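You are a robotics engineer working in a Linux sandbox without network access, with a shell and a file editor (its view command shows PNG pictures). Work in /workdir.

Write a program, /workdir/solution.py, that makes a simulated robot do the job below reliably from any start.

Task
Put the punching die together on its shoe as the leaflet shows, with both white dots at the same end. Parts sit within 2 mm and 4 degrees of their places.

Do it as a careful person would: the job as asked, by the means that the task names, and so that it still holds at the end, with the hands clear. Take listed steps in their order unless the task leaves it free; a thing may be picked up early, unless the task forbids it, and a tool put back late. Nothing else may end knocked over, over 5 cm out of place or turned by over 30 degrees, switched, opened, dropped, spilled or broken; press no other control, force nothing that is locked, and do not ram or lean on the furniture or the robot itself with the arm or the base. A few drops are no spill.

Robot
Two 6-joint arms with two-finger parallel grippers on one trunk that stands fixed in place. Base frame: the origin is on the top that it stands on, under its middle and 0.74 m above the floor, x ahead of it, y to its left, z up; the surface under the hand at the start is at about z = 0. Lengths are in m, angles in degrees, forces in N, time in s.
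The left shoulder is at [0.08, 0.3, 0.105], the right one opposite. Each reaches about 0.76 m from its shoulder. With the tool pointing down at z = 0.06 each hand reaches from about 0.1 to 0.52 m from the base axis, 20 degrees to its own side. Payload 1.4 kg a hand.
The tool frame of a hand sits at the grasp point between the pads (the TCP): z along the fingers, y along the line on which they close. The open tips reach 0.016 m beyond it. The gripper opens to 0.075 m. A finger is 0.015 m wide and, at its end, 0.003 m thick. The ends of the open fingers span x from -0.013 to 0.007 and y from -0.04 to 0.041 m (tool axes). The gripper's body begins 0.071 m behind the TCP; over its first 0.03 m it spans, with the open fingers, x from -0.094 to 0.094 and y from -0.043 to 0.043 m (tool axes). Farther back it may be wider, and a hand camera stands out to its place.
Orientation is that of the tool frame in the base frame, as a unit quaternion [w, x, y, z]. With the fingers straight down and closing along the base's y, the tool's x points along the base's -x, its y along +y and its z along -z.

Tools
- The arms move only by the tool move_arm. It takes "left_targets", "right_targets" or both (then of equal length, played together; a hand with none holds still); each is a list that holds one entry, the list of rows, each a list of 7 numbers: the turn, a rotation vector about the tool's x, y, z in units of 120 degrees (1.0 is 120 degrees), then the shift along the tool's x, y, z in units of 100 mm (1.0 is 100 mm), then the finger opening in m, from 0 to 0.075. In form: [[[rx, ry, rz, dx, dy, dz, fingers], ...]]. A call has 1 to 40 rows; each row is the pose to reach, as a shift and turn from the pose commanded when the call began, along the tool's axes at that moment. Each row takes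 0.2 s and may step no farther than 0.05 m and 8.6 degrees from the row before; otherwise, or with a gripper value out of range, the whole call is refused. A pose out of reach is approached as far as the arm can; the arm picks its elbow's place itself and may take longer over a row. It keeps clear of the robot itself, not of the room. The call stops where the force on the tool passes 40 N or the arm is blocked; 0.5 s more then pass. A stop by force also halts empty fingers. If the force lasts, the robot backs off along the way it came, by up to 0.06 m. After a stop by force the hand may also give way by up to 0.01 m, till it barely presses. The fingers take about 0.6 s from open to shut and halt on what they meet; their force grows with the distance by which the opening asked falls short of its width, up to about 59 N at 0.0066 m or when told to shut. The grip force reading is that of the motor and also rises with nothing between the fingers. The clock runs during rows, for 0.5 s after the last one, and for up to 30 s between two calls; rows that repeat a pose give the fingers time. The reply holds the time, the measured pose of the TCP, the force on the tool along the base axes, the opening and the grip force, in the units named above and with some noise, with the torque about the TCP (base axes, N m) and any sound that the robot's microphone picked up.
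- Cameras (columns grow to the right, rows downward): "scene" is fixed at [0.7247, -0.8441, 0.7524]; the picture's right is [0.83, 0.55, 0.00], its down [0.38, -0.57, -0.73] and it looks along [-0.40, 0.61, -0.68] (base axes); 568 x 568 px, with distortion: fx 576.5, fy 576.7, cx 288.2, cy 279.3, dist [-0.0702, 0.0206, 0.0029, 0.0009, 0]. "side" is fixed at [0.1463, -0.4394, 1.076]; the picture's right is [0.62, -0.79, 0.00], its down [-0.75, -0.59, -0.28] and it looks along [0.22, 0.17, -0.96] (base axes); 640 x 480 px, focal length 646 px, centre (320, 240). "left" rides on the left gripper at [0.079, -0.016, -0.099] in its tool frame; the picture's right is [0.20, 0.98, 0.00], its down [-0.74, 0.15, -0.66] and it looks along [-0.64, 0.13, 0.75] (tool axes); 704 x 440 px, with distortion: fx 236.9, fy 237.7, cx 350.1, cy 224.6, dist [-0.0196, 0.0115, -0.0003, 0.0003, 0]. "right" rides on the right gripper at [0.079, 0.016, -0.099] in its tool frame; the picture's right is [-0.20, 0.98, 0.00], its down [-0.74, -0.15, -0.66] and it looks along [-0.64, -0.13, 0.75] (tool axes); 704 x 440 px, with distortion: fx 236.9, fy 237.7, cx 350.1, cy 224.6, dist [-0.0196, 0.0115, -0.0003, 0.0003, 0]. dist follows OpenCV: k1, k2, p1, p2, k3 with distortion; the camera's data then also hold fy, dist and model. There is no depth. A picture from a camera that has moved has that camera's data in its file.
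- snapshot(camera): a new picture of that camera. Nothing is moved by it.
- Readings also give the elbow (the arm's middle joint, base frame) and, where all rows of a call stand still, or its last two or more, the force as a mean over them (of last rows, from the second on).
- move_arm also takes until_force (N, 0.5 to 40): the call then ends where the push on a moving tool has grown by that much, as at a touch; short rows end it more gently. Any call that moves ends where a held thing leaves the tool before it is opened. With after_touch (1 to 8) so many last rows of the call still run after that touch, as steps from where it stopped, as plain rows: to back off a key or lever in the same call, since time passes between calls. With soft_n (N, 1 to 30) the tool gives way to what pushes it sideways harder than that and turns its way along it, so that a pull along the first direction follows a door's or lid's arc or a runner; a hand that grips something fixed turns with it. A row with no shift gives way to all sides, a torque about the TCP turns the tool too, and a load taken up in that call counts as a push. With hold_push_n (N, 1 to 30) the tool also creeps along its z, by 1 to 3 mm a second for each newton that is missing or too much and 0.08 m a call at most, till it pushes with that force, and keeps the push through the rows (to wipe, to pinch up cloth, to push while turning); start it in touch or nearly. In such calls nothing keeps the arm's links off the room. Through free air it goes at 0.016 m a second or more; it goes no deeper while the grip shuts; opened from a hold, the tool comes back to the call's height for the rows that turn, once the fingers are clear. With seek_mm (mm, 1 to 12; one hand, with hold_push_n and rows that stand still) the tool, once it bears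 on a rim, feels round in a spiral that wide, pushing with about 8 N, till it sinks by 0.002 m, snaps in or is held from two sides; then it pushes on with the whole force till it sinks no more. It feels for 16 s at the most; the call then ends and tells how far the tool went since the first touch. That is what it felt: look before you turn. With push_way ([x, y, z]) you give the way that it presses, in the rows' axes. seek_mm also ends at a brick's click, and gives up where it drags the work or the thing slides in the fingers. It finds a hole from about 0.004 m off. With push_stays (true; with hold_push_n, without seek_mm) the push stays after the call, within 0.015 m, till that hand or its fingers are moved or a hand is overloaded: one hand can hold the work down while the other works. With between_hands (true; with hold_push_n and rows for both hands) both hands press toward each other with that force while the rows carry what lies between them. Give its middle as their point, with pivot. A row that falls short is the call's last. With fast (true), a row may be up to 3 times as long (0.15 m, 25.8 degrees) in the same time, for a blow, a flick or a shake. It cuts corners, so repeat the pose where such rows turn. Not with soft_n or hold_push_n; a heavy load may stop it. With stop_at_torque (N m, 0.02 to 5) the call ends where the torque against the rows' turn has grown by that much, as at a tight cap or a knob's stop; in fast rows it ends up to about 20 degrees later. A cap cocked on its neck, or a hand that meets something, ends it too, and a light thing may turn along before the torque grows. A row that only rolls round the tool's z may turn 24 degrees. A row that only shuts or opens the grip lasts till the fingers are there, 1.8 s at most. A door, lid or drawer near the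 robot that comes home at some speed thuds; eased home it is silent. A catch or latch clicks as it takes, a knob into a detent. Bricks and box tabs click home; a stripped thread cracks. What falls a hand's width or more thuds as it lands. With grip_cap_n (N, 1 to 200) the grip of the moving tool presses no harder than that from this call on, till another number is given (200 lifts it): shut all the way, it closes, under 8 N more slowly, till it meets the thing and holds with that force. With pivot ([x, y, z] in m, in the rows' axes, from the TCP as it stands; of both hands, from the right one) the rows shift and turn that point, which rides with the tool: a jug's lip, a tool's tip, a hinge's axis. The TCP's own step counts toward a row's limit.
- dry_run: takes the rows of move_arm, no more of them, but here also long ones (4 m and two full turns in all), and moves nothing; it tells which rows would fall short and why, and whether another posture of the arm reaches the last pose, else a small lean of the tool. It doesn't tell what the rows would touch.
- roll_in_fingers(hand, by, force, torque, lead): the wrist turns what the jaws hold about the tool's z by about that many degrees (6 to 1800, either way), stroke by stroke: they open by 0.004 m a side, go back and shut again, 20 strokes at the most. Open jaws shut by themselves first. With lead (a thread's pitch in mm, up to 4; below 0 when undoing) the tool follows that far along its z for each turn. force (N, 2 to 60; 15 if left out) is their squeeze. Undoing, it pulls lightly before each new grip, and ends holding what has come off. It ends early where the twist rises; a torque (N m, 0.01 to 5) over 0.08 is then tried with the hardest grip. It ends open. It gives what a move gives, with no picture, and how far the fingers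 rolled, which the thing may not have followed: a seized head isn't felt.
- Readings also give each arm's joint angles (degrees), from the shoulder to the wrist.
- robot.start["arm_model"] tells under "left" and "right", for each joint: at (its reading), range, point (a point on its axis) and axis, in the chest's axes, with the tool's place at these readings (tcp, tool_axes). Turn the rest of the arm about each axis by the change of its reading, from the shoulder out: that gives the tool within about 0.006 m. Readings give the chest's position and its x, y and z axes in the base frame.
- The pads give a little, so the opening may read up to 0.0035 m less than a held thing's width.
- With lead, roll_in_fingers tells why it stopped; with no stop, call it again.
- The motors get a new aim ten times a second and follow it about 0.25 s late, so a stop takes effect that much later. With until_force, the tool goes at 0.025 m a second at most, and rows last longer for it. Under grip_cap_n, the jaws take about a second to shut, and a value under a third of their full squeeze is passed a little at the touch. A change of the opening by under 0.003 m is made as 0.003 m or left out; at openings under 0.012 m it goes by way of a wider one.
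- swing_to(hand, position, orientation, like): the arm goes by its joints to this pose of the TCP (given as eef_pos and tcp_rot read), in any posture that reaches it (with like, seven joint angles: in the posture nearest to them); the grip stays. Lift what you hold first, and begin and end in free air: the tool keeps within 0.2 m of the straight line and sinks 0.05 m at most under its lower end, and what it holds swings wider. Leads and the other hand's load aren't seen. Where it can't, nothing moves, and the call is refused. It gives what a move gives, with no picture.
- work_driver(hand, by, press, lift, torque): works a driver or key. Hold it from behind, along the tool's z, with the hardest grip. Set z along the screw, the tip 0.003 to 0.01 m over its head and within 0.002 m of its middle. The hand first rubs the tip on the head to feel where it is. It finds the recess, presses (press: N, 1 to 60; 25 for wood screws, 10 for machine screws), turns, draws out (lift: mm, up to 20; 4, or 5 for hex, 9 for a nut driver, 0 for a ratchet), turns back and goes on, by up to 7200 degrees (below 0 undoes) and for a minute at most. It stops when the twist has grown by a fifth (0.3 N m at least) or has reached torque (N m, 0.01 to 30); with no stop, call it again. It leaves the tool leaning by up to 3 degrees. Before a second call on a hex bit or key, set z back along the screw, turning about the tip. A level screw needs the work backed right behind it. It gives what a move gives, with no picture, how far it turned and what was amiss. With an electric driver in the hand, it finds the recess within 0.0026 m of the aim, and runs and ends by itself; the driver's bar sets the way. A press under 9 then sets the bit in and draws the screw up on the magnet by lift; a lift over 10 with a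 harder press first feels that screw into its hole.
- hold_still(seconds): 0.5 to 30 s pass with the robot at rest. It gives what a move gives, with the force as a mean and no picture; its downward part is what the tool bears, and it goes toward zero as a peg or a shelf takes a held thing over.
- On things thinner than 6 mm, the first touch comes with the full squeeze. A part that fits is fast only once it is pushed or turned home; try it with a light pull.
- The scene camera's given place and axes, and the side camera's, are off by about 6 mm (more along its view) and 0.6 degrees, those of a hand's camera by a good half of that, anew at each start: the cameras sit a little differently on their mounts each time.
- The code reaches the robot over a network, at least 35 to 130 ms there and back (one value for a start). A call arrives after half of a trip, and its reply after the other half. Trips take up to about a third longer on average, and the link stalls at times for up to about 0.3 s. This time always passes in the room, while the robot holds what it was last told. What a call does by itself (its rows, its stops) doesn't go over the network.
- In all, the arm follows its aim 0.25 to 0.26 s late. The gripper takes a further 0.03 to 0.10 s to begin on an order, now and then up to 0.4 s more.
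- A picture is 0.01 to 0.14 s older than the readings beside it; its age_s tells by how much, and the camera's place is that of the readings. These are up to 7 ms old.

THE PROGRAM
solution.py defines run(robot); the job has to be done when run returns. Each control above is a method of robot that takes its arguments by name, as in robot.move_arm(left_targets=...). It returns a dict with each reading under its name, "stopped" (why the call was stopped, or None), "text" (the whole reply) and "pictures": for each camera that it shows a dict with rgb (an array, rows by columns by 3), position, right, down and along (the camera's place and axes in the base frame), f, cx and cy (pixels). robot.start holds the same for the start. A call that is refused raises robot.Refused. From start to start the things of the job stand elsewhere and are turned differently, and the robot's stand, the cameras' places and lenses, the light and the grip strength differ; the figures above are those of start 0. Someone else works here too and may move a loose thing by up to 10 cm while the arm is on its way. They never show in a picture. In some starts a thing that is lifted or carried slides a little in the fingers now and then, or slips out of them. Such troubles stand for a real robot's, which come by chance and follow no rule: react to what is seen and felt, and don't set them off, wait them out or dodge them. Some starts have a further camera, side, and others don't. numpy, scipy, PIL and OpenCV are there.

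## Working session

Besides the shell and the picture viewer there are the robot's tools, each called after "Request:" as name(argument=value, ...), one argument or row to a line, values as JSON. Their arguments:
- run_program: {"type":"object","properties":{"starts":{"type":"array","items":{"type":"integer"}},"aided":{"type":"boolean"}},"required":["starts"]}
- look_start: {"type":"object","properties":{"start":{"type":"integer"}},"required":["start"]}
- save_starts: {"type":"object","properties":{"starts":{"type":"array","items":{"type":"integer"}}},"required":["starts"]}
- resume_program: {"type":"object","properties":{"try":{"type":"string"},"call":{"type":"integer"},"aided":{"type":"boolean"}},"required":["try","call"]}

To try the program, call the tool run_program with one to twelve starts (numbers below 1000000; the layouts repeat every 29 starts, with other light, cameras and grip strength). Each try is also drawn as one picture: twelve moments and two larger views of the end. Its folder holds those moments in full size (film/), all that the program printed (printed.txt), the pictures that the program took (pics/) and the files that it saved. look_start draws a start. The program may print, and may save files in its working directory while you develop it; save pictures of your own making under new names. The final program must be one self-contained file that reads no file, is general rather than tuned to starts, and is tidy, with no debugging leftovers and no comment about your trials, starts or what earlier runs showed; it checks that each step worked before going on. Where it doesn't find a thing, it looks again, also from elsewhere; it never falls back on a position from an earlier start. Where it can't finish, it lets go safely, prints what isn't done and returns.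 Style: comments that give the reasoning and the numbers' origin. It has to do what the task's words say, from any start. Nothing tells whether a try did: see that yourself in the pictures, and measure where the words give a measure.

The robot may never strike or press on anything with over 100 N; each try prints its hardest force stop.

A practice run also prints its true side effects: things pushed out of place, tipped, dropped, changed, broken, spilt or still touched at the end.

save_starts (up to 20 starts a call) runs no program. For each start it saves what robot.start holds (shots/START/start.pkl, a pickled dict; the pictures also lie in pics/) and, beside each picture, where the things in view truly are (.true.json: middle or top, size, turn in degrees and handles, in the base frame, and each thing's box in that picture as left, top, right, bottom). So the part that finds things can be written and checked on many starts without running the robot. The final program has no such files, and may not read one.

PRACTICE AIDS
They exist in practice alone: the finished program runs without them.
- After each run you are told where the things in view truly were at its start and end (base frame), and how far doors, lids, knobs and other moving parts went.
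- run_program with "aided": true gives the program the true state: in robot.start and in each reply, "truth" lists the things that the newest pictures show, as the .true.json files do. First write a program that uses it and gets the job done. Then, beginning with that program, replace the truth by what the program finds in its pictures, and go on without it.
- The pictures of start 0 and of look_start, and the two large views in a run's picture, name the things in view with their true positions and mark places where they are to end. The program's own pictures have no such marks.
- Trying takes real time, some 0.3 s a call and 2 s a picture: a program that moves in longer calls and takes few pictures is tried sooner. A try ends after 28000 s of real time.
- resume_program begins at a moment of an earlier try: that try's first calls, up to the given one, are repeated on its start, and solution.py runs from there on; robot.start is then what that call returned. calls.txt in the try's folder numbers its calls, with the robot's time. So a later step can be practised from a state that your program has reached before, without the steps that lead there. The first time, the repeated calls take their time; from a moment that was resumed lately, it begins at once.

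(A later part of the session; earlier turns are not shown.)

```bash
cd /workdir && cat src/10_basics* src/20_solids* src/30_parts*
```

```text
import collections
import functools
import itertools

import cv2
import numpy as np
from numpy.linalg import inv as inverse
from scipy.ndimage import gaussian_filter1d
from scipy.sparse import csr_matrix
from scipy.spatial import ConvexHull
from scipy.spatial.distance import cdist
from scipy.spatial.transform import Rotation

MM = 1e-3
DEG = np.pi / 180
UP = np.array([0.0, 0.0, 1.0])


# ---------------------------------------------------------------------------
# Poses: 4 x 4 matrices. Most helpers also take stacks of them.
# ---------------------------------------------------------------------------

def shift(x, y=0.0, z=0.0):
    """A pure translation, from three numbers or from a stack of points."""
    p = np.array([x, y, z]) if np.ndim(x) == 0 else np.asarray(x)
    pose = np.zeros(p.shape[:-1] + (4, 4)) + np.eye(4)
    pose[..., :3, 3] = p
    return pose


def spin(axis, angle):
    """A pure turn about coordinate axis 0, 1 or 2."""
    i, j = (axis + 1) % 3, (axis + 2) % 3
    pose = np.zeros(np.shape(angle) + (4, 4)) + np.eye(4)
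    pose[..., i, i] = pose[..., j, j] = np.cos(angle)
    pose[..., j, i] = np.sin(angle)
    pose[..., i, j] = -np.sin(angle)
    return pose


def twist(x):
    """The pose given by a rotation vector x[:3] and a shift x[3:]."""
    x = np.asarray(x, float)
    pose = shift(x[..., 3:])
    pose[..., :3, :3] = Rotation.from_rotvec(x[..., :3].reshape(-1, 3)).as_matrix().reshape(x.shape[:-1] + (3, 3))
    return pose


def untwist(pose):
    return np.concatenate([Rotation.from_matrix(pose[..., :3, :3]).as_rotvec(), pose[..., :3, 3]], -1)


def apply(pose, points):
    """Points (n x 3, or one point) carried by a pose or by each pose of a stack."""
    points = np.asarray(points, float)
    moved = points @ np.swapaxes(pose[..., :3, :3], -1, -2)
    return moved + (pose[..., :3, 3] if points.ndim == 1 else pose[..., None, :3, 3])


def standing(x, y, yaw=0.0, z=0.0):
    return shift(x, y, z) @ spin(2, yaw)


def yaw_of(pose):
    return np.arctan2(pose[..., 1, 0], pose[..., 0, 0])


def lean_of(pose):
    return np.arccos(np.clip(pose[..., 2, 2], -1, 1))


def wrap(angle):
    return (angle + np.pi) % (2 * np.pi) - np.pi


def norm(v):
    return np.linalg.norm(v, axis=-1)


def unit(v):
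    return v / np.maximum(norm(v), 1e-12)[..., None]


# ---------------------------------------------------------------------------
# Arm kinematics. Lengths and limits are those of robot.start["arm_model"];
# the left arm is the right one's mirror image in its readings only.
# ---------------------------------------------------------------------------

SIDE = {"right": 1, "left": -1}
JOINT_AXES = (2, 1, 1, 1, 0, 2)
JOINT_STEPS = np.array([[0, 0, 0], [0.02, 0, 0], [0, 0, 0.264], [-0.06, 0, 0.245], [0, 0, 0.0739], [0, 0, 0]])
WRIST_TO_TCP = np.array([0.044, 0, 0.1664])
ELBOW_BEND = np.arctan2(0.06, 0.245)


def arm_base(hand):
    return np.array([0.06, -0.3 * SIDE[hand], 0.105])


def link_poses(hand, q):
    pose, poses = shift(arm_base(hand)), []
    for j, axis in enumerate(JOINT_AXES):
        pose = pose @ shift(JOINT_STEPS[j]) @ spin(axis, q[..., j])
        poses.append(pose)
    return poses


def forward(hand, q):
    return link_poses(hand, q)[5] @ shift(WRIST_TO_TCP)


def joints_for(hand, tool):
    """Closed-form inverse kinematics, elbow up; NaN where the pose is out of reach."""
    wrist = apply(tool, -WRIST_TO_TCP) - arm_base(hand)
    q1 = np.arctan2(wrist[..., 1], wrist[..., 0])
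    m = spin(2, -q1) @ tool
    pitch = np.arctan2(m[..., 0, 2], m[..., 2, 2]) % (2 * np.pi)
    q5 = -np.arcsin(np.clip(m[..., 1, 2], -1, 1))
    q6 = np.arctan2(m[..., 1, 0], m[..., 1, 1])
    upper, fore, last = norm(JOINT_STEPS[2:5])
    r = norm(wrist[..., :2]) - JOINT_STEPS[1, 0] - last * np.sin(pitch)
    z = wrist[..., 2] - last * np.cos(pitch)
    cosine = (r * r + z * z - upper ** 2 - fore ** 2) / (2 * upper * fore)
    bend = np.arccos(np.where(abs(cosine) < 1, cosine, np.nan))
    q2 = np.arctan2(r, z) - np.arctan2(fore * np.sin(bend), upper + fore * cosine)
    q3 = bend + ELBOW_BEND
    return np.stack([q1, q2, q3, pitch - q2 - q3, q5, q6], -1)


def jacobian(hand, q):
    """Turn and shift of the TCP (base axes) for each joint's unit turn."""
    links = link_poses(hand, q)
    tcp = apply(links[5], WRIST_TO_TCP)
    axes = np.array([link[:3, axis] for link, axis in zip(links, JOINT_AXES)])
    return np.hstack([axes, np.cross(axes, tcp - np.array([link[:3, 3] for link in links]))]).T


def tool_pose(point, heading, pitch):
    """The tool at a point with its jaws level, fingers leaning by pitch toward the heading."""
    return shift(np.asarray(point, float)) @ spin(2, heading) @ spin(1, np.pi - pitch)


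# ---------------------------------------------------------------------------
# Solids: convex bodies that give edges to look for, hide other edges and
# have to be kept clear of.
# ---------------------------------------------------------------------------

class Solid:
    def __init__(self, points, planes=None):
        self.points = np.array(points, float)
        if planes is None:
            planes = np.unique(ConvexHull(self.points).equations.round(6), axis=0)
        self.planes = planes
        self.centre = (self.points.min(0) + self.points.max(0)) / 2
        self.radius = norm(self.points - self.centre).max()

    def distance(self, points):
        """Signed distance; beside an edge or corner it errs on the short side."""
        return (points @ self.planes[:, :3].T + self.planes[:, 3]).max(-1)

    def hides(self, eye, points, grow):
        """Whether the body, grown by that much, lies between the eye and each point."""
        start = eye @ self.planes[:, :3].T + self.planes[:, 3] - grow
        rate = (points - eye) @ self.planes[:, :3].T
        t = -start / np.where(abs(rate) < 1e-12, 1e-12, rate)
        enter = np.where(rate < 0, t, 0).max(1)
        leave = np.where(rate < 0, 1, t).min(1)
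        return enter < np.minimum(leave, 1)

    def edges(self, eye):
        """The outline as seen from the eye: start and end points of its pieces."""
        ahead = unit(self.centre - eye)
        across = unit(np.cross(ahead, np.eye(3)[np.argmin(abs(ahead))]))
        rays = self.points - eye
        flat = rays @ np.array([across, np.cross(ahead, across)]).T / np.maximum(rays @ ahead, 1e-3)[:, None]
        ring = self.points[cv2.convexHull(flat.astype(np.float32), returnPoints=False)[:, 0]]
        return ring, np.roll(ring, -1, 0)


class Box(Solid):
    def __init__(self, length, width, z0, z1, x=0.0):
        self.low, self.high = np.array([x - length / 2, -width / 2, z0]), np.array([x + length / 2, width / 2, z1])
        super().__init__(list(itertools.product(*zip(self.low, self.high))))

    def distance(self, points):
        out = np.maximum(self.low - points, points - self.high)
        return norm(np.maximum(out, 0)) + np.minimum(out.max(-1), 0)

    def edges(self, eye):
        """Every edge that borders a face turned to the eye."""
        facing = np.where(self.points == self.low, eye < self.low, eye > self.high)
        pairs = [(i, i | bit) for axis, bit in enumerate((4, 2, 1)) for i in range(8)
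                 if not i & bit and np.delete(facing[i], axis).any()]
        return self.points[[i for i, _ in pairs]], self.points[[j for _, j in pairs]]


def circle(radius, z, x=0.0, y=0.0, count=48):
    a = np.arange(count) * 2 * np.pi / count
    return np.c_[x + radius * np.cos(a), y + radius * np.sin(a), np.full(count, z)]


class Cylinder(Solid):
    def __init__(self, diameter, z0, z1, bevel=0.0):
        self.r, self.z0, self.z1 = diameter / 2, z0, z1
        profile = [(self.r - bevel, z0), (self.r, z0 + bevel), (self.r, z1 - bevel), (self.r - bevel, z1)]
        sides = np.c_[circle(1, 0, count=16), np.full(16, -self.r)]
        super().__init__(np.vstack([circle(r, z) for r, z in dict.fromkeys(profile)]),
                         np.vstack([sides, [0, 0, 1, -z1], [0, 0, -1, z0]]))

    def distance(self, points):
        side = norm(points[..., :2]) - self.r
        end = np.maximum(self.z0 - points[..., 2], points[..., 2] - self.z1)
        return np.hypot(np.maximum(side, 0), np.maximum(end, 0)) + np.minimum(np.maximum(side, end), 0)


# ---------------------------------------------------------------------------
# The parts. Sizes are as measured in close pictures. A part's frame lies in
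# the middle of its foot; on the plates x runs away from the white dot.
# ---------------------------------------------------------------------------

class Kind:
    """A shape: solids, and rims (diameter, z, x, y) of the bores and dots on top of them.

    The weight (N) is that of so much steel, or as the wrist's sag under it tells.
    """

    def __init__(self, name, solids, rims=(), weight=0.5):
        self.name, self.solids, self.weight = name, solids, weight
        self.rims = [circle(d / 2 * MM, *np.multiply(place, MM)) for d, *place in rims]
        self.points = np.vstack([solid.points for solid in solids])
        self.height = self.points[:, 2].max()
        self.radius = norm(self.points[:, :2]).max()
        self.size = norm(self.points).max()
        self.round = all(isinstance(solid, Cylinder) for solid in solids)
        self.squat = self.round and self.height < 3 * self.radius  # tilted by 30 degrees, it falls back on its foot

    @property
    def lying(self):
        """A round part's pose when it has fallen over along x; a punch lies on its tip and its head."""
        head, shank = self.solids[0], self.solids[-1]
        slope = np.arctan2(head.r - shank.r, head.z0)
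        return shift(-self.height / 2, 0, shank.r * np.cos(slope)) @ spin(1, np.pi / 2 - slope)


def rod(diameter, z0, z1, bevel=0.0):
    return Cylinder(diameter * MM, z0 * MM, z1 * MM, bevel * MM)


def slab(length, width, thickness):
    return Box(length * MM, width * MM, 0, thickness * MM)


SHOE = Kind("shoe", [slab(196, 90, 24)],
            [(16.2, 24, -74, 0), (16.2, 24, 74, 0), (22.2, 24, -25, 0), (28.2, 24, 25, 0), (8, 24, -50, -28.6)])
STRIPPER = Kind("stripper plate", [slab(180, 36, 11)],
                [(16.5, 11, -74, 0), (16.5, 11, 74, 0), (21, 11, -25, 0), (27, 11, 25, 0), (8, 11, -50, -11)], 4.8)
TOP_PLATE = Kind("top plate", [slab(184, 44, 18), rod(20, 18, 45.5)], [(16.7, 18, -74, 0), (16.7, 18, 74, 0)], 3.7)
PILLAR = Kind("pillar", [rod(15.9, 0, 112, 1)], weight=1.7)
COLLAR = Kind("collar", [rod(28, 0, 14, 0.8)], [(17, 13.5)])
SMALL_BUTTON = Kind("small button", [rod(21.8, 0, 28, 1)], [(8.6, 27)])
LARGE_BUTTON = Kind("large button", [rod(27.6, 0, 28, 1)], [(13.7, 27)])
RED_SPRING = Kind("red spring", [rod(20, 0, 28, 0.5)], [(9.8, 28)])
YELLOW_SPRING = Kind("yellow spring", [rod(26, 0, 28, 0.5)], [(14.7, 28)])
SMALL_PUNCH = Kind("small punch", [rod(18, 36, 46), rod(8, 0, 36)])
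LARGE_PUNCH = Kind("large punch", [rod(24, 36, 46), rod(13, 0, 36)])
RACK = Kind("rack", [slab(222, 48, 25)], [(17, 25, -85, 0), (17, 25, -28.3, 0), (9.5, 25, 28.3, 0), (14.5, 25, 85, 0)])
# The leaflet leans back by 30 degrees on an easel; its face looks along -y.
LEAFLET_FACE = np.array([(-210, -96, 0), (210, -96, 0), (210, 54, 265), (-210, 54, 265)]) * MM
LEAFLET = Kind("leaflet", [Solid(np.vstack([LEAFLET_FACE, LEAFLET_FACE + [0, MM, 0]]))])
EASEL = Kind("easel", [Solid(np.vstack([LEAFLET_FACE, LEAFLET_FACE[:2] * [1, -1, 1]]))])
DOTS = {SHOE: SHOE.rims[-1].mean(0), STRIPPER: STRIPPER.rims[-1].mean(0)}


class Thing:
    def __init__(self, kind, pose):
        self.kind, self.pose = kind, pose
        self.doubted = 0  # how often it has been looked for and found where it was thought to be

    @property
    def middle(self):
        return apply(self.pose, self.kind.height / 2 * UP)

    @property
    def fallen(self):
        return lean_of(self.pose) > 45 * DEG

    @property
    def ground(self):
        """A level frame on the bench under its middle."""
        return shift(self.middle * [1, 1, 0])

    @property
    def directed(self):
        """Whether it matters how it is turned on the bench."""
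        return self.fallen or not self.kind.round

    def distance(self, points):
        local = apply(inverse(self.pose), points)
        return np.min([solid.distance(local) for solid in self.kind.solids], 0)

    def hides(self, eye, points, grow):
        back = inverse(self.pose)
        eye, points = apply(back, eye), apply(back, points)
        return np.any([solid.hides(eye, points, grow) for solid in self.kind.solids], 0)


# ---------------------------------------------------------------------------
# The gripper, in its tool frame, as measured in pictures of it (mm).
# ---------------------------------------------------------------------------

OPEN = 0.075
# A finger's corners: x, distance outward from its pad, z.
FINGER = np.array([(7, 0, 16), (7, 3, 16), (-3, 0, 16), (-3, 3, 16), (7, 8, -8), (-26, 0, -8), (7, 26, -48),
                   (-62, 0, -50), (-62, 26, -50), (7, 0, -68), (7, 26, -68), (-62, 0, -68), (-62, 26, -68)]) * MM
FINGERTIP = np.array([6, 1.5, 15.5]) * MM
GRIPPER_BODY = Box(0.086, 0.09, -0.115, -0.062, x=-0.044)


def on_both_fingers(points, opening):
    points = np.atleast_2d(points) + [0, opening / 2, 0]
    return points, points * [1, -1, 1]


@functools.lru_cache(maxsize=None)
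def gripper_shape(opening):
    return Kind("gripper", [GRIPPER_BODY] + [Solid(corners) for corners in on_both_fingers(FINGER, opening)])
```

```bash
cd /workdir && cat src/40_arm* src/50_pictures*
```

```text
# ---------------------------------------------------------------------------
# One arm: what its readings mean, and how to bring it where it should be.
# ---------------------------------------------------------------------------

class Trouble(Exception):
    """A step did not go as planned; the message says what was seen or felt."""


class Hopeless(Exception):
    """The job cannot be finished."""


# Friction holds each joint back like a dead band, of these half-widths in the readings of a reversal.
PLAY = np.array([0.06, 0.22, 0.17, 0.5, 0.3, 0.4]) * DEG
SCATTER = np.array([0.3, 0.6, 1.1, 0.8, 0.5, 0.5]) * DEG  # how far the same move differs from one time to the next
STIFFNESS = np.array([430, 430, 430, 15, 15, 15])  # N m per radian by which a joint's command is ahead of its reading
FLEX = MM / 6  # per newton, the links bend by this much more than the readings tell
HARDEST_PUSH = 32  # N, as read: a push fit takes up to 25, friction up to 6, and at 40 the robot stops
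RUN_UP = np.array([0.25, 0.4, 0.7, 0.6, 0.4, 0.5]) * DEG  # a turn that surely takes up a joint's play
WRIST_LAG = np.array([0, 0, 0, 0.6, 0.6, 0.6])  # in rows: the wrist settles about 0.12 s later than the arm
# Joint ranges less 3 degrees, by which a command may run ahead. The elbow is straight at 14 degrees.
LOWEST = np.array([-140, -85, 22, -85, -85, -115]) * DEG
HIGHEST = np.array([140, 115, 170, 85.5, 85, 115]) * DEG
FOLDED = np.array([0, -15, 82, 81, 0, 0]) * DEG  # the hand is 0.27 m up and within 0.29 m of its base
PAD = np.array([2, 0, 12]) * MM  # a point near the fingertip that has pad all round it
# An arm's errors: six joint offsets, the sag of joints 2 to 4 under a unit of gravity_loads, and the turn
# and shift of its camera's mount and of its base. Spreads and usual values are as calibrations give them.
OFFSETS, SAG, MOUNT, BASE = slice(0, 6), slice(6, 9), slice(9, 15), slice(15, 21)
ERROR_SPREAD = np.r_[np.array([0.5, 1, 1, 3, 3, 3, 0.3, 0.3, 0.4, 0.4, 0.4, 0.4]) * DEG, np.array([4, 4, 7]) * MM,
                     np.array([0.3, 0.7, 0.1]) * DEG, np.array([8, 5, 3]) * MM]
USUAL_ERRORS = np.r_[np.zeros(6), np.array([0.25, 0.15, 0.95]) * DEG, np.zeros(7), -0.8 * DEG, np.zeros(4)]
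ROW_SHIFT, ROW_TURN = 0.046, 8 * DEG  # a row may step 0.05 m and 8.6 degrees
TRAVEL_STEP = 0.035


def gravity_loads(q):
    """The arm's own weight on joints 2 to 4, roughly in proportion to the links' masses."""
    wrist = 0.5 * np.sin(q[..., 1] + q[..., 2] + q[..., 3])
    elbow = wrist + np.sin(q[..., 1] + q[..., 2] - ELBOW_BEND)
    zero = np.zeros_like(wrist)
    return np.stack([zero, elbow + 1.2 * np.sin(q[..., 1]), elbow, wrist, zero, zero], -1)


def joint_errors(q, errors):
    """True minus read joint angles."""
    return errors[OFFSETS] + gravity_loads(q) * np.r_[0, errors[SAG], 0, 0]


def base_error(hand, errors):
    return shift(arm_base(hand)) @ twist(errors[BASE]) @ shift(-arm_base(hand))


def true_tool(hand, q, errors):
    return base_error(hand, errors) @ forward(hand, q + joint_errors(q, errors))


def pose_from_axes(axes, position):
    pose = shift(np.array(position, float))
    pose[:3, :3] = Rotation.from_matrix(np.transpose(axes)).as_matrix()
    return pose


def given_camera_pose(data):
    return pose_from_axes([data["right"], data["down"], data["along"]], data["position"])


class Arm:
    def __init__(self, robot, hand):
        self.robot, self.hand = robot, hand
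        model = robot.start["arm_model"][hand]
        tool = pose_from_axes(model["tool_axes"], np.add(model["tcp"], [0, 0, arm_base(hand)[2]]))
        self.given_mount = inverse(tool) @ given_camera_pose(robot.start["pictures"][hand])
        self.errors = USUAL_ERRORS.copy()
        self.local = np.eye(4)  # what the latest picture shows beyond these errors
        self.q = joints_for(hand, tool)
        self.aim = self.q.copy()  # the commanded pose, as joint angles
        self.goal = self.q.copy()  # the readings that this command was meant to give
        self.way = np.zeros(6)  # the sense in which each joint turned last
        self.bias = np.zeros(6)  # command minus reading, apart from friction and load
        self.opening = self.width = OPEN
        self.force = 0.0
        self.held = None  # the thing in the fingers
        self.in_hand = None  # and its pose in the tool frame
        self.parked = FOLDED - [25 * DEG * SIDE[hand], 0, 0, 0, 0, 0]  # turned away from the other arm

    @property
    def mount(self):
        return self.given_mount @ twist(self.errors[MOUNT])

    @property
    def pose(self):
        return self.pose_at(self.q)

    def pose_at(self, q):
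        """Where the tool truly is at these readings."""
        return self.local @ true_tool(self.hand, q, self.errors)

    def joints_at(self, pose):
        true = joints_for(self.hand, inverse(self.local @ base_error(self.hand, self.errors)) @ pose)
        return true - joint_errors(true - self.errors[OFFSETS], self.errors)

    def read(self, reply):
        """The position is read more finely than the joints, so they are worked out from it."""
        w, x, y, z = reply[self.hand + "_tcp_rot"]
        tool = shift(np.array(reply[self.hand + "_eef_pos"], float))
        tool[:3, :3] = Rotation.from_quat([x, y, z, w]).as_matrix()
        a, s = reply[self.hand + "_joint angles"], SIDE[self.hand]
        coarse = np.array([a[0] * s, a[1], a[3], a[4], (a[5] - 90) * s, a[6] * s]) * DEG
        have = forward(self.hand, coarse)
        miss = np.r_[untwist(tool @ inverse(have))[:3], tool[:3, 3] - have[:3, 3]]
        weight = 1 / np.repeat([0.07 * DEG, 0.08 * MM], 3)
        rows = np.vstack([jacobian(self.hand, coarse) * weight[:, None], np.eye(6) / (0.04 * DEG)])
        self.q = coarse + np.linalg.lstsq(rows, np.r_[miss * weight, np.zeros(6)], rcond=None)[0]
        self.width, self.force = reply[self.hand + "_width"], norm(reply[self.hand + "_wrist_force"])
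        if self.held:
            self.held.pose = self.pose @ self.in_hand

    def lead_for(self, q, point, force):
        """How far the command has to be ahead of the joints for a point of the tool to press straight down."""
        lever = forward(self.hand, q)[:3, :3] @ point
        return -force * np.r_[np.cross(lever, UP), UP] @ jacobian(self.hand, q) / STIFFNESS

    def rows_between(self, a, b, step, turn):
        tools = forward(self.hand, np.linspace(a, b, 9))
        moves = untwist(inverse(tools[:-1]) @ tools[1:])
        return int(max(8 * norm(moves[:, 3:]).max() / step, 8 * norm(moves[:, :3]).max() / turn) * 0.999) + 1

    def play(self, aims, **options):
        """Sends joint aims as rows; 22 rows at most turn the tool by less than half a turn."""
        aims = np.vstack([np.linspace(a, b, self.rows_between(a, b, ROW_SHIFT, ROW_TURN) + 1)[1:]
                          for a, b in zip([self.aim] + list(aims), aims)])
        for first in range(0, len(aims), 22):
            chunk = aims[first:first + 22]
            steps = untwist(inverse(forward(self.hand, self.aim)) @ forward(self.hand, chunk))
            rows = np.c_[steps[:, :3] / (120 * DEG), steps[:, 3:] / 0.1, np.full(len(chunk), self.opening)]
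            try:
                reply = self.robot.move_arm(**{self.hand + "_targets": [rows.tolist()]}, **options)
            except self.robot.Refused as refusal:
                self.goal = self.q.copy()
                raise Trouble(f"a move was refused: {refusal}") from refusal
            self.read(reply)
            if reply["stopped"]:
                # After a stop the command is the measured pose.
                self.aim, self.goal = self.q.copy(), self.q.copy()
                self.way, self.bias = np.zeros(6), np.zeros(6)
                raise Trouble(reply["stopped"])
            self.aim = chunk[-1]

    def follow(self, goals, step=TRAVEL_STEP, rest=2, free=True):
        """Goes through these readings, with each joint's command ahead by its friction, its lag and its load.

        In free air what is left over is allowed for from then on; of mere scatter, only a third.
        """
        path, ways, turning_from = [self.goal], [], self.q if free else self.goal
        for goal in goals:
            change = goal - turning_from
            self.way = np.where(abs(change) > 0.004 * DEG, np.sign(change), self.way)
            count = self.rows_between(path[-1], goal, step, 0.8 * ROW_TURN)
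            shares = np.linspace(0, 1, count + 1)[1:]
            if count > 2:  # short steps at both ends keep the load from swinging
                shares = np.r_[shares[0] / 3, shares[:-1], 1 - shares[0] / 3, 1]
            path += list(path[-1] + (goal - path[-1]) * shares[:, None])
            ways += [self.way] * len(shares)
            turning_from = goal
        self.goal = path[-1]
        path, ways = np.array(path + path[-1:] * rest), np.array(ways + ways[-1:] * rest)
        aims = path[1:] + self.bias + PLAY * ways + WRIST_LAG * np.gradient(path, axis=0)[1:]
        if self.held:
            middle = apply(self.in_hand, self.held.kind.height / 2 * UP)
            aims -= [self.lead_for(q, middle, self.held.kind.weight) for q in path[1:]]
        self.play(aims)
        if free:
            miss = self.goal - self.q
            self.bias = np.clip(self.bias + miss - 0.65 * np.clip(miss, -SCATTER, SCATTER), -6 * DEG, 6 * DEG)

    def reach(self, poses):
        goals = self.joints_at(poses)
        if not ((goals > LOWEST - 2 * DEG) & (goals < HIGHEST + 2 * DEG)).all():
            raise Trouble(f"out of the {self.hand} arm's reach")
        return goals

    def glide(self, pose, step=0.012, rest=2, free=True):
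        """Goes straight to a pose close by, by that step a row."""
        start = self.pose_at(self.goal)
        move = untwist(inverse(start) @ pose)
        shares = np.linspace(0, 1, int(norm(move[3:]) / step) + 2)[1:]
        self.follow(self.reach(start @ twist(shares[:, None] * move)), 2 * step, rest, free)
        trace("steer", self, pose, free)

    def come_down(self, pose, height=6 * MM):
        """Reaches a pose from above, with every joint already turning as it will on the way farther down.

        Small corrections drown in the joints' play. Made again from above, the same way repeats to a millimetre.
        """
        goal, above, below = self.reach(shift(np.outer([0, height, -3 * MM], UP)) @ pose)
        way = np.where(below < goal, -1, 1)
        start = goal - way * np.maximum((goal - above) * way, RUN_UP)
        self.follow([start, start, (start + 2 * goal) / 3, goal], 0.012, rest=3)
        trace("down", self, pose, True)

    def press(self, point, force):
        """Presses straight down with a point of the tool; gives that point's height.

        A command that merely lies deeper would not do: the soft wrist gives way, and the push turns sideways.
        """
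        aim = self.q + self.bias + self.lead_for(self.q, point, force)
        self.play([(self.aim + aim) / 2, aim, aim, aim])
        self.goal = self.q.copy()
        trace("press", self, point, force)
        return apply(self.pose, point)[2] + force * FLEX

    def relax(self):
        """Takes all force off what the tool touches, so that nothing springs away when the fingers open."""
        for _ in range(2):
            self.press(PAD, -1)

    def press_home(self, point, height):
        """Presses no harder than it takes to keep the point going, until it has stopped at that height."""
        force, before = 14, np.inf
        for _ in range(20):
            now = self.press(point, force)
            if now > before - MM:
                if now < height + 0.5 * MM or self.force > HARDEST_PUSH or force > 1.4 * HARDEST_PUSH:
                    break
                force += 4
            before = now
        self.press(point, force / 2)
        self.relax()

    def set_opening(self, opening, squeeze=200):
        """The squeeze (N) is the fingers' full one unless it is given."""
        self.opening = float(np.clip(opening, 0, OPEN))
        self.play([self.aim] * (4 if squeeze == 200 else 7), grip_cap_n=squeeze)


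# ---------------------------------------------------------------------------
# Pictures, and the calibration of the arms from the grain of the bench top.
# ---------------------------------------------------------------------------

GAMMA = 2.2
SIFT = cv2.SIFT_create(1200, contrastThreshold=0.01, edgeThreshold=12)


def tints(rgb):
    """Log brightness, red over green, and green over blue."""
    level = np.log(rgb + 4)
    return level @ np.array([[1 / 3, 1, 0], [1 / 3, -1, 1], [1 / 3, 0, -1]], np.float32)


class Picture:
    def __init__(self, arm, data):
        self.arm, self.rgb = arm, data["rgb"]
        self.focal = np.array([data["f"], data.get("fy", data["f"])])
        self.centre = np.array([data["cx"], data["cy"]]) - 0.5  # pixel middles lie on whole numbers here
        self.dist = np.array(data.get("dist", np.zeros(5)), float)
        self.q = joints_for(arm.hand, given_camera_pose(data) @ inverse(arm.given_mount))
        if np.isnan(self.q).any():
            self.q = arm.q
        self.pose = arm.pose_at(self.q) @ arm.mount
        self.width = arm.width
        self.own = np.zeros(6)  # this picture's turn and shift beyond the arm's errors

    @property
    def eye(self):
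        return self.pose[:3, 3]

    @property
    def tool(self):
        return self.pose @ inverse(self.arm.mount)

    @property
    def gripper(self):
        return Thing(gripper_shape(self.width), self.tool)

    def project(self, points, pose=None):
        """Pixels of points; those behind the camera land far outside the picture."""
        pose = self.pose if pose is None else pose
        local = (points - pose[:3, 3]) @ pose[:3, :3]
        ahead = local[..., 2] > 0.005
        depth = np.where(ahead, local[..., 2], 1)
        a, b = np.where(ahead, local[..., 0] / depth, 9), local[..., 1] / depth
        k1, k2, p1, p2, k3 = self.dist
        r = np.minimum(a * a + b * b, 4)
        gain = 1 + r * (k1 + r * (k2 + r * k3))
        return np.stack([a * gain + 2 * p1 * a * b + p2 * (r + 2 * a * a),
                         b * gain + p1 * (r + 2 * b * b) + 2 * p2 * a * b], -1) * self.focal + self.centre

    def rays(self, pixels):
        """Directions in the camera's frame, scaled to a depth of 1."""
        matrix = np.array([[self.focal[0], 0, self.centre[0]], [0, self.focal[1], self.centre[1]], [0, 0, 1]])
        flat = cv2.undistortPoints(np.asarray(pixels, float).reshape(-1, 1, 2), matrix, self.dist)[:, 0]
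        return np.c_[flat, np.ones(len(flat))]

    def inside(self, pixels, margin=0):
        size = np.array(self.rgb.shape[1::-1])
        return ((pixels >= margin) & (pixels <= size - 1 - margin)).all(-1)

    @staticmethod
    def sample(image, pixels):
        return cv2.remap(image, pixels.astype(np.float32), None, cv2.INTER_LINEAR)

    def clear_of_gripper(self):
        mask = np.ones(self.rgb.shape[:2], np.uint8)
        for solid in gripper_shape(self.width).solids:
            outline = cv2.convexHull(self.project(solid.points, self.arm.mount).astype(np.int32))
            cv2.fillConvexPoly(mask, outline, 0)
        return cv2.erode(mask, np.ones((5, 5), np.uint8))

    def tints_beside_wood(self):
        """Tints as differences from the bench's wood, which takes out the light and the camera's cast."""
        tint = tints(self.rgb.astype(np.float32))
        rows, columns = np.mgrid[4:tint.shape[0]:8, 4:tint.shape[1]:8].reshape(2, -1)
        looks_down = self.rays(np.c_[columns, rows]) @ self.pose[2, :3] < -0.4
        some = tint[rows, columns][looks_down]
        woody = some[(abs(some[:, 1] - 0.22) < 0.17) & (abs(some[:, 2] - 0.42) < 0.27) & (some[:, 0] > 3.8)]
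        return tint - (np.median(woody, 0) if len(woody) > 20 else np.float32([4.8, 0.2, 0.4]))

    def wood(self):
        tint = cv2.GaussianBlur(self.tints_beside_wood(), (0, 0), 1)
        return ((abs(tint) < [0.7, 0.05, 0.11]).all(-1) & (self.clear_of_gripper() > 0)).astype(np.float32)

    def find_grain(self):
        """Features of the wood, taken in a view from straight above so that all pictures agree."""
        height = self.eye[2]
        self.cell, half = max(height / 300, 0.7 * MM), 300
        middle = self.eye[:2] + self.pose[:2, 2] * height
        steps = np.arange(-half, half) * self.cell
        spots = np.stack(np.broadcast_arrays(middle[0] + steps[:, None], middle[1] + steps, 0.0), -1)
        pixels = self.project(spots)
        valid = ((self.sample(self.wood(), pixels) > 0.99) & (norm(spots - self.eye) < 2.4 * height)).astype(np.float32)
        grey = np.log(self.sample(self.rgb.mean(2, dtype=np.float32), pixels) + 4)
        shade = cv2.GaussianBlur(grey * valid, (0, 0), 12) / (cv2.GaussianBlur(valid, (0, 0), 12) + 1e-6)
        view = np.clip(128 + 700 * (grey - shade) * valid, 0, 255).astype(np.uint8)
        found = SIFT.detect(view, cv2.erode(valid.astype(np.uint8), np.ones((11, 11), np.uint8)))
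        found = [cv2.KeyPoint(*k.pt, k.size, 0, k.response, k.octave)
                 for k in {k.pt: k for k in found if k.size < 14}.values()]
        self.grain = np.zeros((0, 3))
        if len(found) >= 10:
            found, marks = SIFT.compute(view, found)
            cells = np.array([k.pt[::-1] for k in found]) - 0.25 - half
            self.grain = np.c_[middle + cells * self.cell, np.zeros(len(cells))]
            self.grain_marks = np.sqrt(marks / (marks.sum(1, keepdims=True) + 1e-6))
            self.grain_rays = self.rays(self.project(self.grain))


def shared_grain(a, b, slack):
    """Rays of the same spots of grain in two pictures whose poses may be off by the slack (m)."""
    if not len(a.grain) or not len(b.grain):
        return None
    alike = np.where(cdist(a.grain, b.grain) < slack, a.grain_marks @ b.grain_marks.T, 0)
    partner = alike.argmax(1)
    second, best = np.partition(alike, -2, 1)[:, -2:].T
    mine = np.flatnonzero((best > 0.85) & (1 - best < 0.7 * (1 - second))
                          & (alike.argmax(0)[partner] == np.arange(len(partner))))
    if len(mine) < 10:
        return None
    theirs = partner[mine]
    agree = cv2.findHomography(a.grain[mine, :2], b.grain[theirs, :2], cv2.RANSAC, 1.5 * max(a.cell, b.cell))[1]
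    if agree is None or agree.sum() < 10:
        return None
    keep = np.flatnonzero(agree)
    keep = keep[::1 + len(keep) // 80]
    return a.grain_rays[mine[keep]], b.grain_rays[theirs[keep]]


def fingertip_pixels(pictures):
    """The tips of the open fingers. The brightest of all pictures shows them dark on a light ground."""
    first = pictures[0]
    light = np.sort([(p.rgb.mean(2) / 255) ** GAMMA for p in pictures], 0)[-2]
    light = np.minimum(light, np.percentile(light[:len(light) // 2], 30))  # an even ground, as light as the wood
    tips = []
    for tip in on_both_fingers(FINGERTIP, first.width):
        left, top = first.project(tip[0], first.arm.mount).astype(int) - 26
        patch = cv2.resize(light[top:top + 74, left:left + 52], None, fx=4, fy=4, interpolation=cv2.INTER_CUBIC)
        dark = patch < (np.median(patch[:40]) + np.percentile(patch[-60:], 10)) / 2
        labels = cv2.connectedComponents(dark.astype(np.uint8))[1]
        rows, columns = np.nonzero(labels == np.bincount(labels[-8:][dark[-8:]], minlength=1).argmax())
        if rows.min() > 3:
            end = rows < rows.min() + 6
            tips.append((tip[0], np.array([left + (columns[end].mean() + 0.5) / 4, top + rows.min() / 4]) - 0.5))
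    return tips


class Calibration:
    """Finds both arms' errors by making all pictures agree on where the grain lies."""
    OWN_SPREAD = np.repeat([0.15 * DEG, 0.6 * MM], 3)  # what such fits leave over from pose to pose

    def __init__(self, arms):
        self.arms, self.pictures, self.links, self.tips = list(arms), [], [], []

    def add(self, picture, slack, most=20):
        picture.find_grain()
        if len(picture.grain):
            middle = picture.grain.mean(0)
            shared = [np.sum(norm(p.grain - middle) < 0.15) for p in self.pictures]
            for other in np.argsort(shared)[::-1][:most]:
                # The lower picture is the sharper one, so its spots are carried into the other.
                pair = sorted([(other, self.pictures[other]), (len(self.pictures), picture)], key=lambda p: p[1].eye[2])
                rays = shared_grain(pair[0][1], pair[1][1], slack) if shared[other] else None
                if rays:
                    self.links.append(np.c_[np.tile([pair[0][0], pair[1][0]], (len(rays[0]), 1)), rays[0], rays[1]])
        self.pictures.append(picture)

    def cameras(self, errors):
        poses = np.zeros((len(self.pictures), 4, 4))
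        for arm, mine in zip(self.arms, errors.reshape(2, -1)):
            which = [i for i, p in enumerate(self.pictures) if p.arm is arm]
            q = np.array([self.pictures[i].q for i in which]).reshape(-1, 6)
            poses[which] = true_tool(arm.hand, q, mine) @ arm.given_mount @ twist(mine[MOUNT])
        return poses

    def grain_equations(self, cameras, tolerance):
        """Normal equations in each camera's own turn and shift, from misses in pixels."""
        links = np.vstack(self.links)
        i, j, from_i, from_j = links[:, 0].astype(int), links[:, 1].astype(int), links[:, 2:5], links[:, 5:]
        turn_i, turn_j, focal = cameras[i, :3, :3], cameras[j, :3, :3], self.pictures[0].focal[0]
        ray = np.einsum("nab,nb->na", turn_i, from_i)
        length = -cameras[i, 2, 3] / ray[:, 2]
        seen = np.einsum("nba,nb->na", turn_j, cameras[i, :3, 3] + ray * length[:, None] - cameras[j, :3, 3])
        flat = seen[:, :2] / seen[:, 2:]
        miss = (flat - from_j[:, :2]) * focal
        by_seen = np.concatenate([np.tile(np.eye(2), (len(i), 1, 1)), -flat[..., None]], 2) * focal / seen[:, 2:, None]
        along_ray = np.eye(3) - ray[:, :, None] * UP / ray[:, 2:, None]
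        by_spot = by_seen @ np.swapaxes(turn_j, 1, 2) @ along_ray @ turn_i
        slopes = np.concatenate([np.cross((from_i * length[:, None])[:, None], by_spot), by_spot,
                                 np.cross(by_seen, seen[:, None]), -by_seen], 2)
        weight = 1 / np.sqrt(1 + (miss ** 2).sum(1) / tolerance ** 2) / 0.7
        columns = np.c_[6 * i[:, None] + np.arange(6), 6 * j[:, None] + np.arange(6)]
        matrix = csr_matrix(((slopes * weight[:, None, None]).ravel(),
                             (np.repeat(np.arange(2 * len(i)), 12), np.repeat(columns, 2, 0).ravel())),
                            shape=(2 * len(i), 6 * len(cameras)))
        self.miss = np.median(norm(miss))
        return (matrix.T @ matrix).toarray(), matrix.T @ (miss * weight[:, None]).ravel()

    def tip_misses(self, errors):
        mounts = {arm: arm.given_mount @ twist(mine[MOUNT]) for arm, mine in zip(self.arms, errors.reshape(2, -1))}
        return np.ravel([p.project(tip, mounts[p.arm]) - pixel for p, tip, pixel in self.tips]) / 0.3

    def solve(self, tolerances):
        """Gauss-Newton steps that trust misses up to each of the tolerances (pixels) in turn."""
        count = 2 * len(USUAL_ERRORS)
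        x = np.concatenate([arm.errors for arm in self.arms] + [p.own for p in self.pictures])
        usual = np.r_[USUAL_ERRORS, USUAL_ERRORS, np.zeros(len(x) - count)]
        spread = np.r_[ERROR_SPREAD, ERROR_SPREAD, np.tile(self.OWN_SPREAD, len(self.pictures))]
        nudges = np.eye(count) * 1e-6
        for tolerance in tolerances if self.links else ():
            errors, cameras = x[:count], self.cameras(x[:count])
            matrix, pull = self.grain_equations(cameras @ twist(x[count:].reshape(-1, 6)), tolerance)
            moved = np.array([inverse(cameras) @ self.cameras(errors + nudge) for nudge in nudges])
            chain = np.c_[moved[..., [2, 0, 1, 0, 1, 2], [1, 2, 0, 3, 3, 3]].reshape(count, -1).T * 1e6, np.eye(len(pull))]
            matrix, pull = chain.T @ matrix @ chain + np.diag(spread ** -2), chain.T @ pull + (x - usual) / spread ** 2
            tips = self.tip_misses(errors)
            slopes = np.array([self.tip_misses(errors + nudge) - tips for nudge in nudges]) * 1e6
            matrix[:count, :count] += slopes @ slopes.T
            pull[:count] += slopes @ tips
            x = x - np.linalg.solve(matrix, pull)
        for arm, mine in zip(self.arms, x[:count].reshape(2, -1)):
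            arm.errors = mine
        for picture, camera, own in zip(self.pictures, self.cameras(x[:count]), x[count:].reshape(-1, 6)):
            picture.own, picture.pose = own, camera @ twist(own)
            picture.arm.local = picture.pose @ inverse(camera)
```

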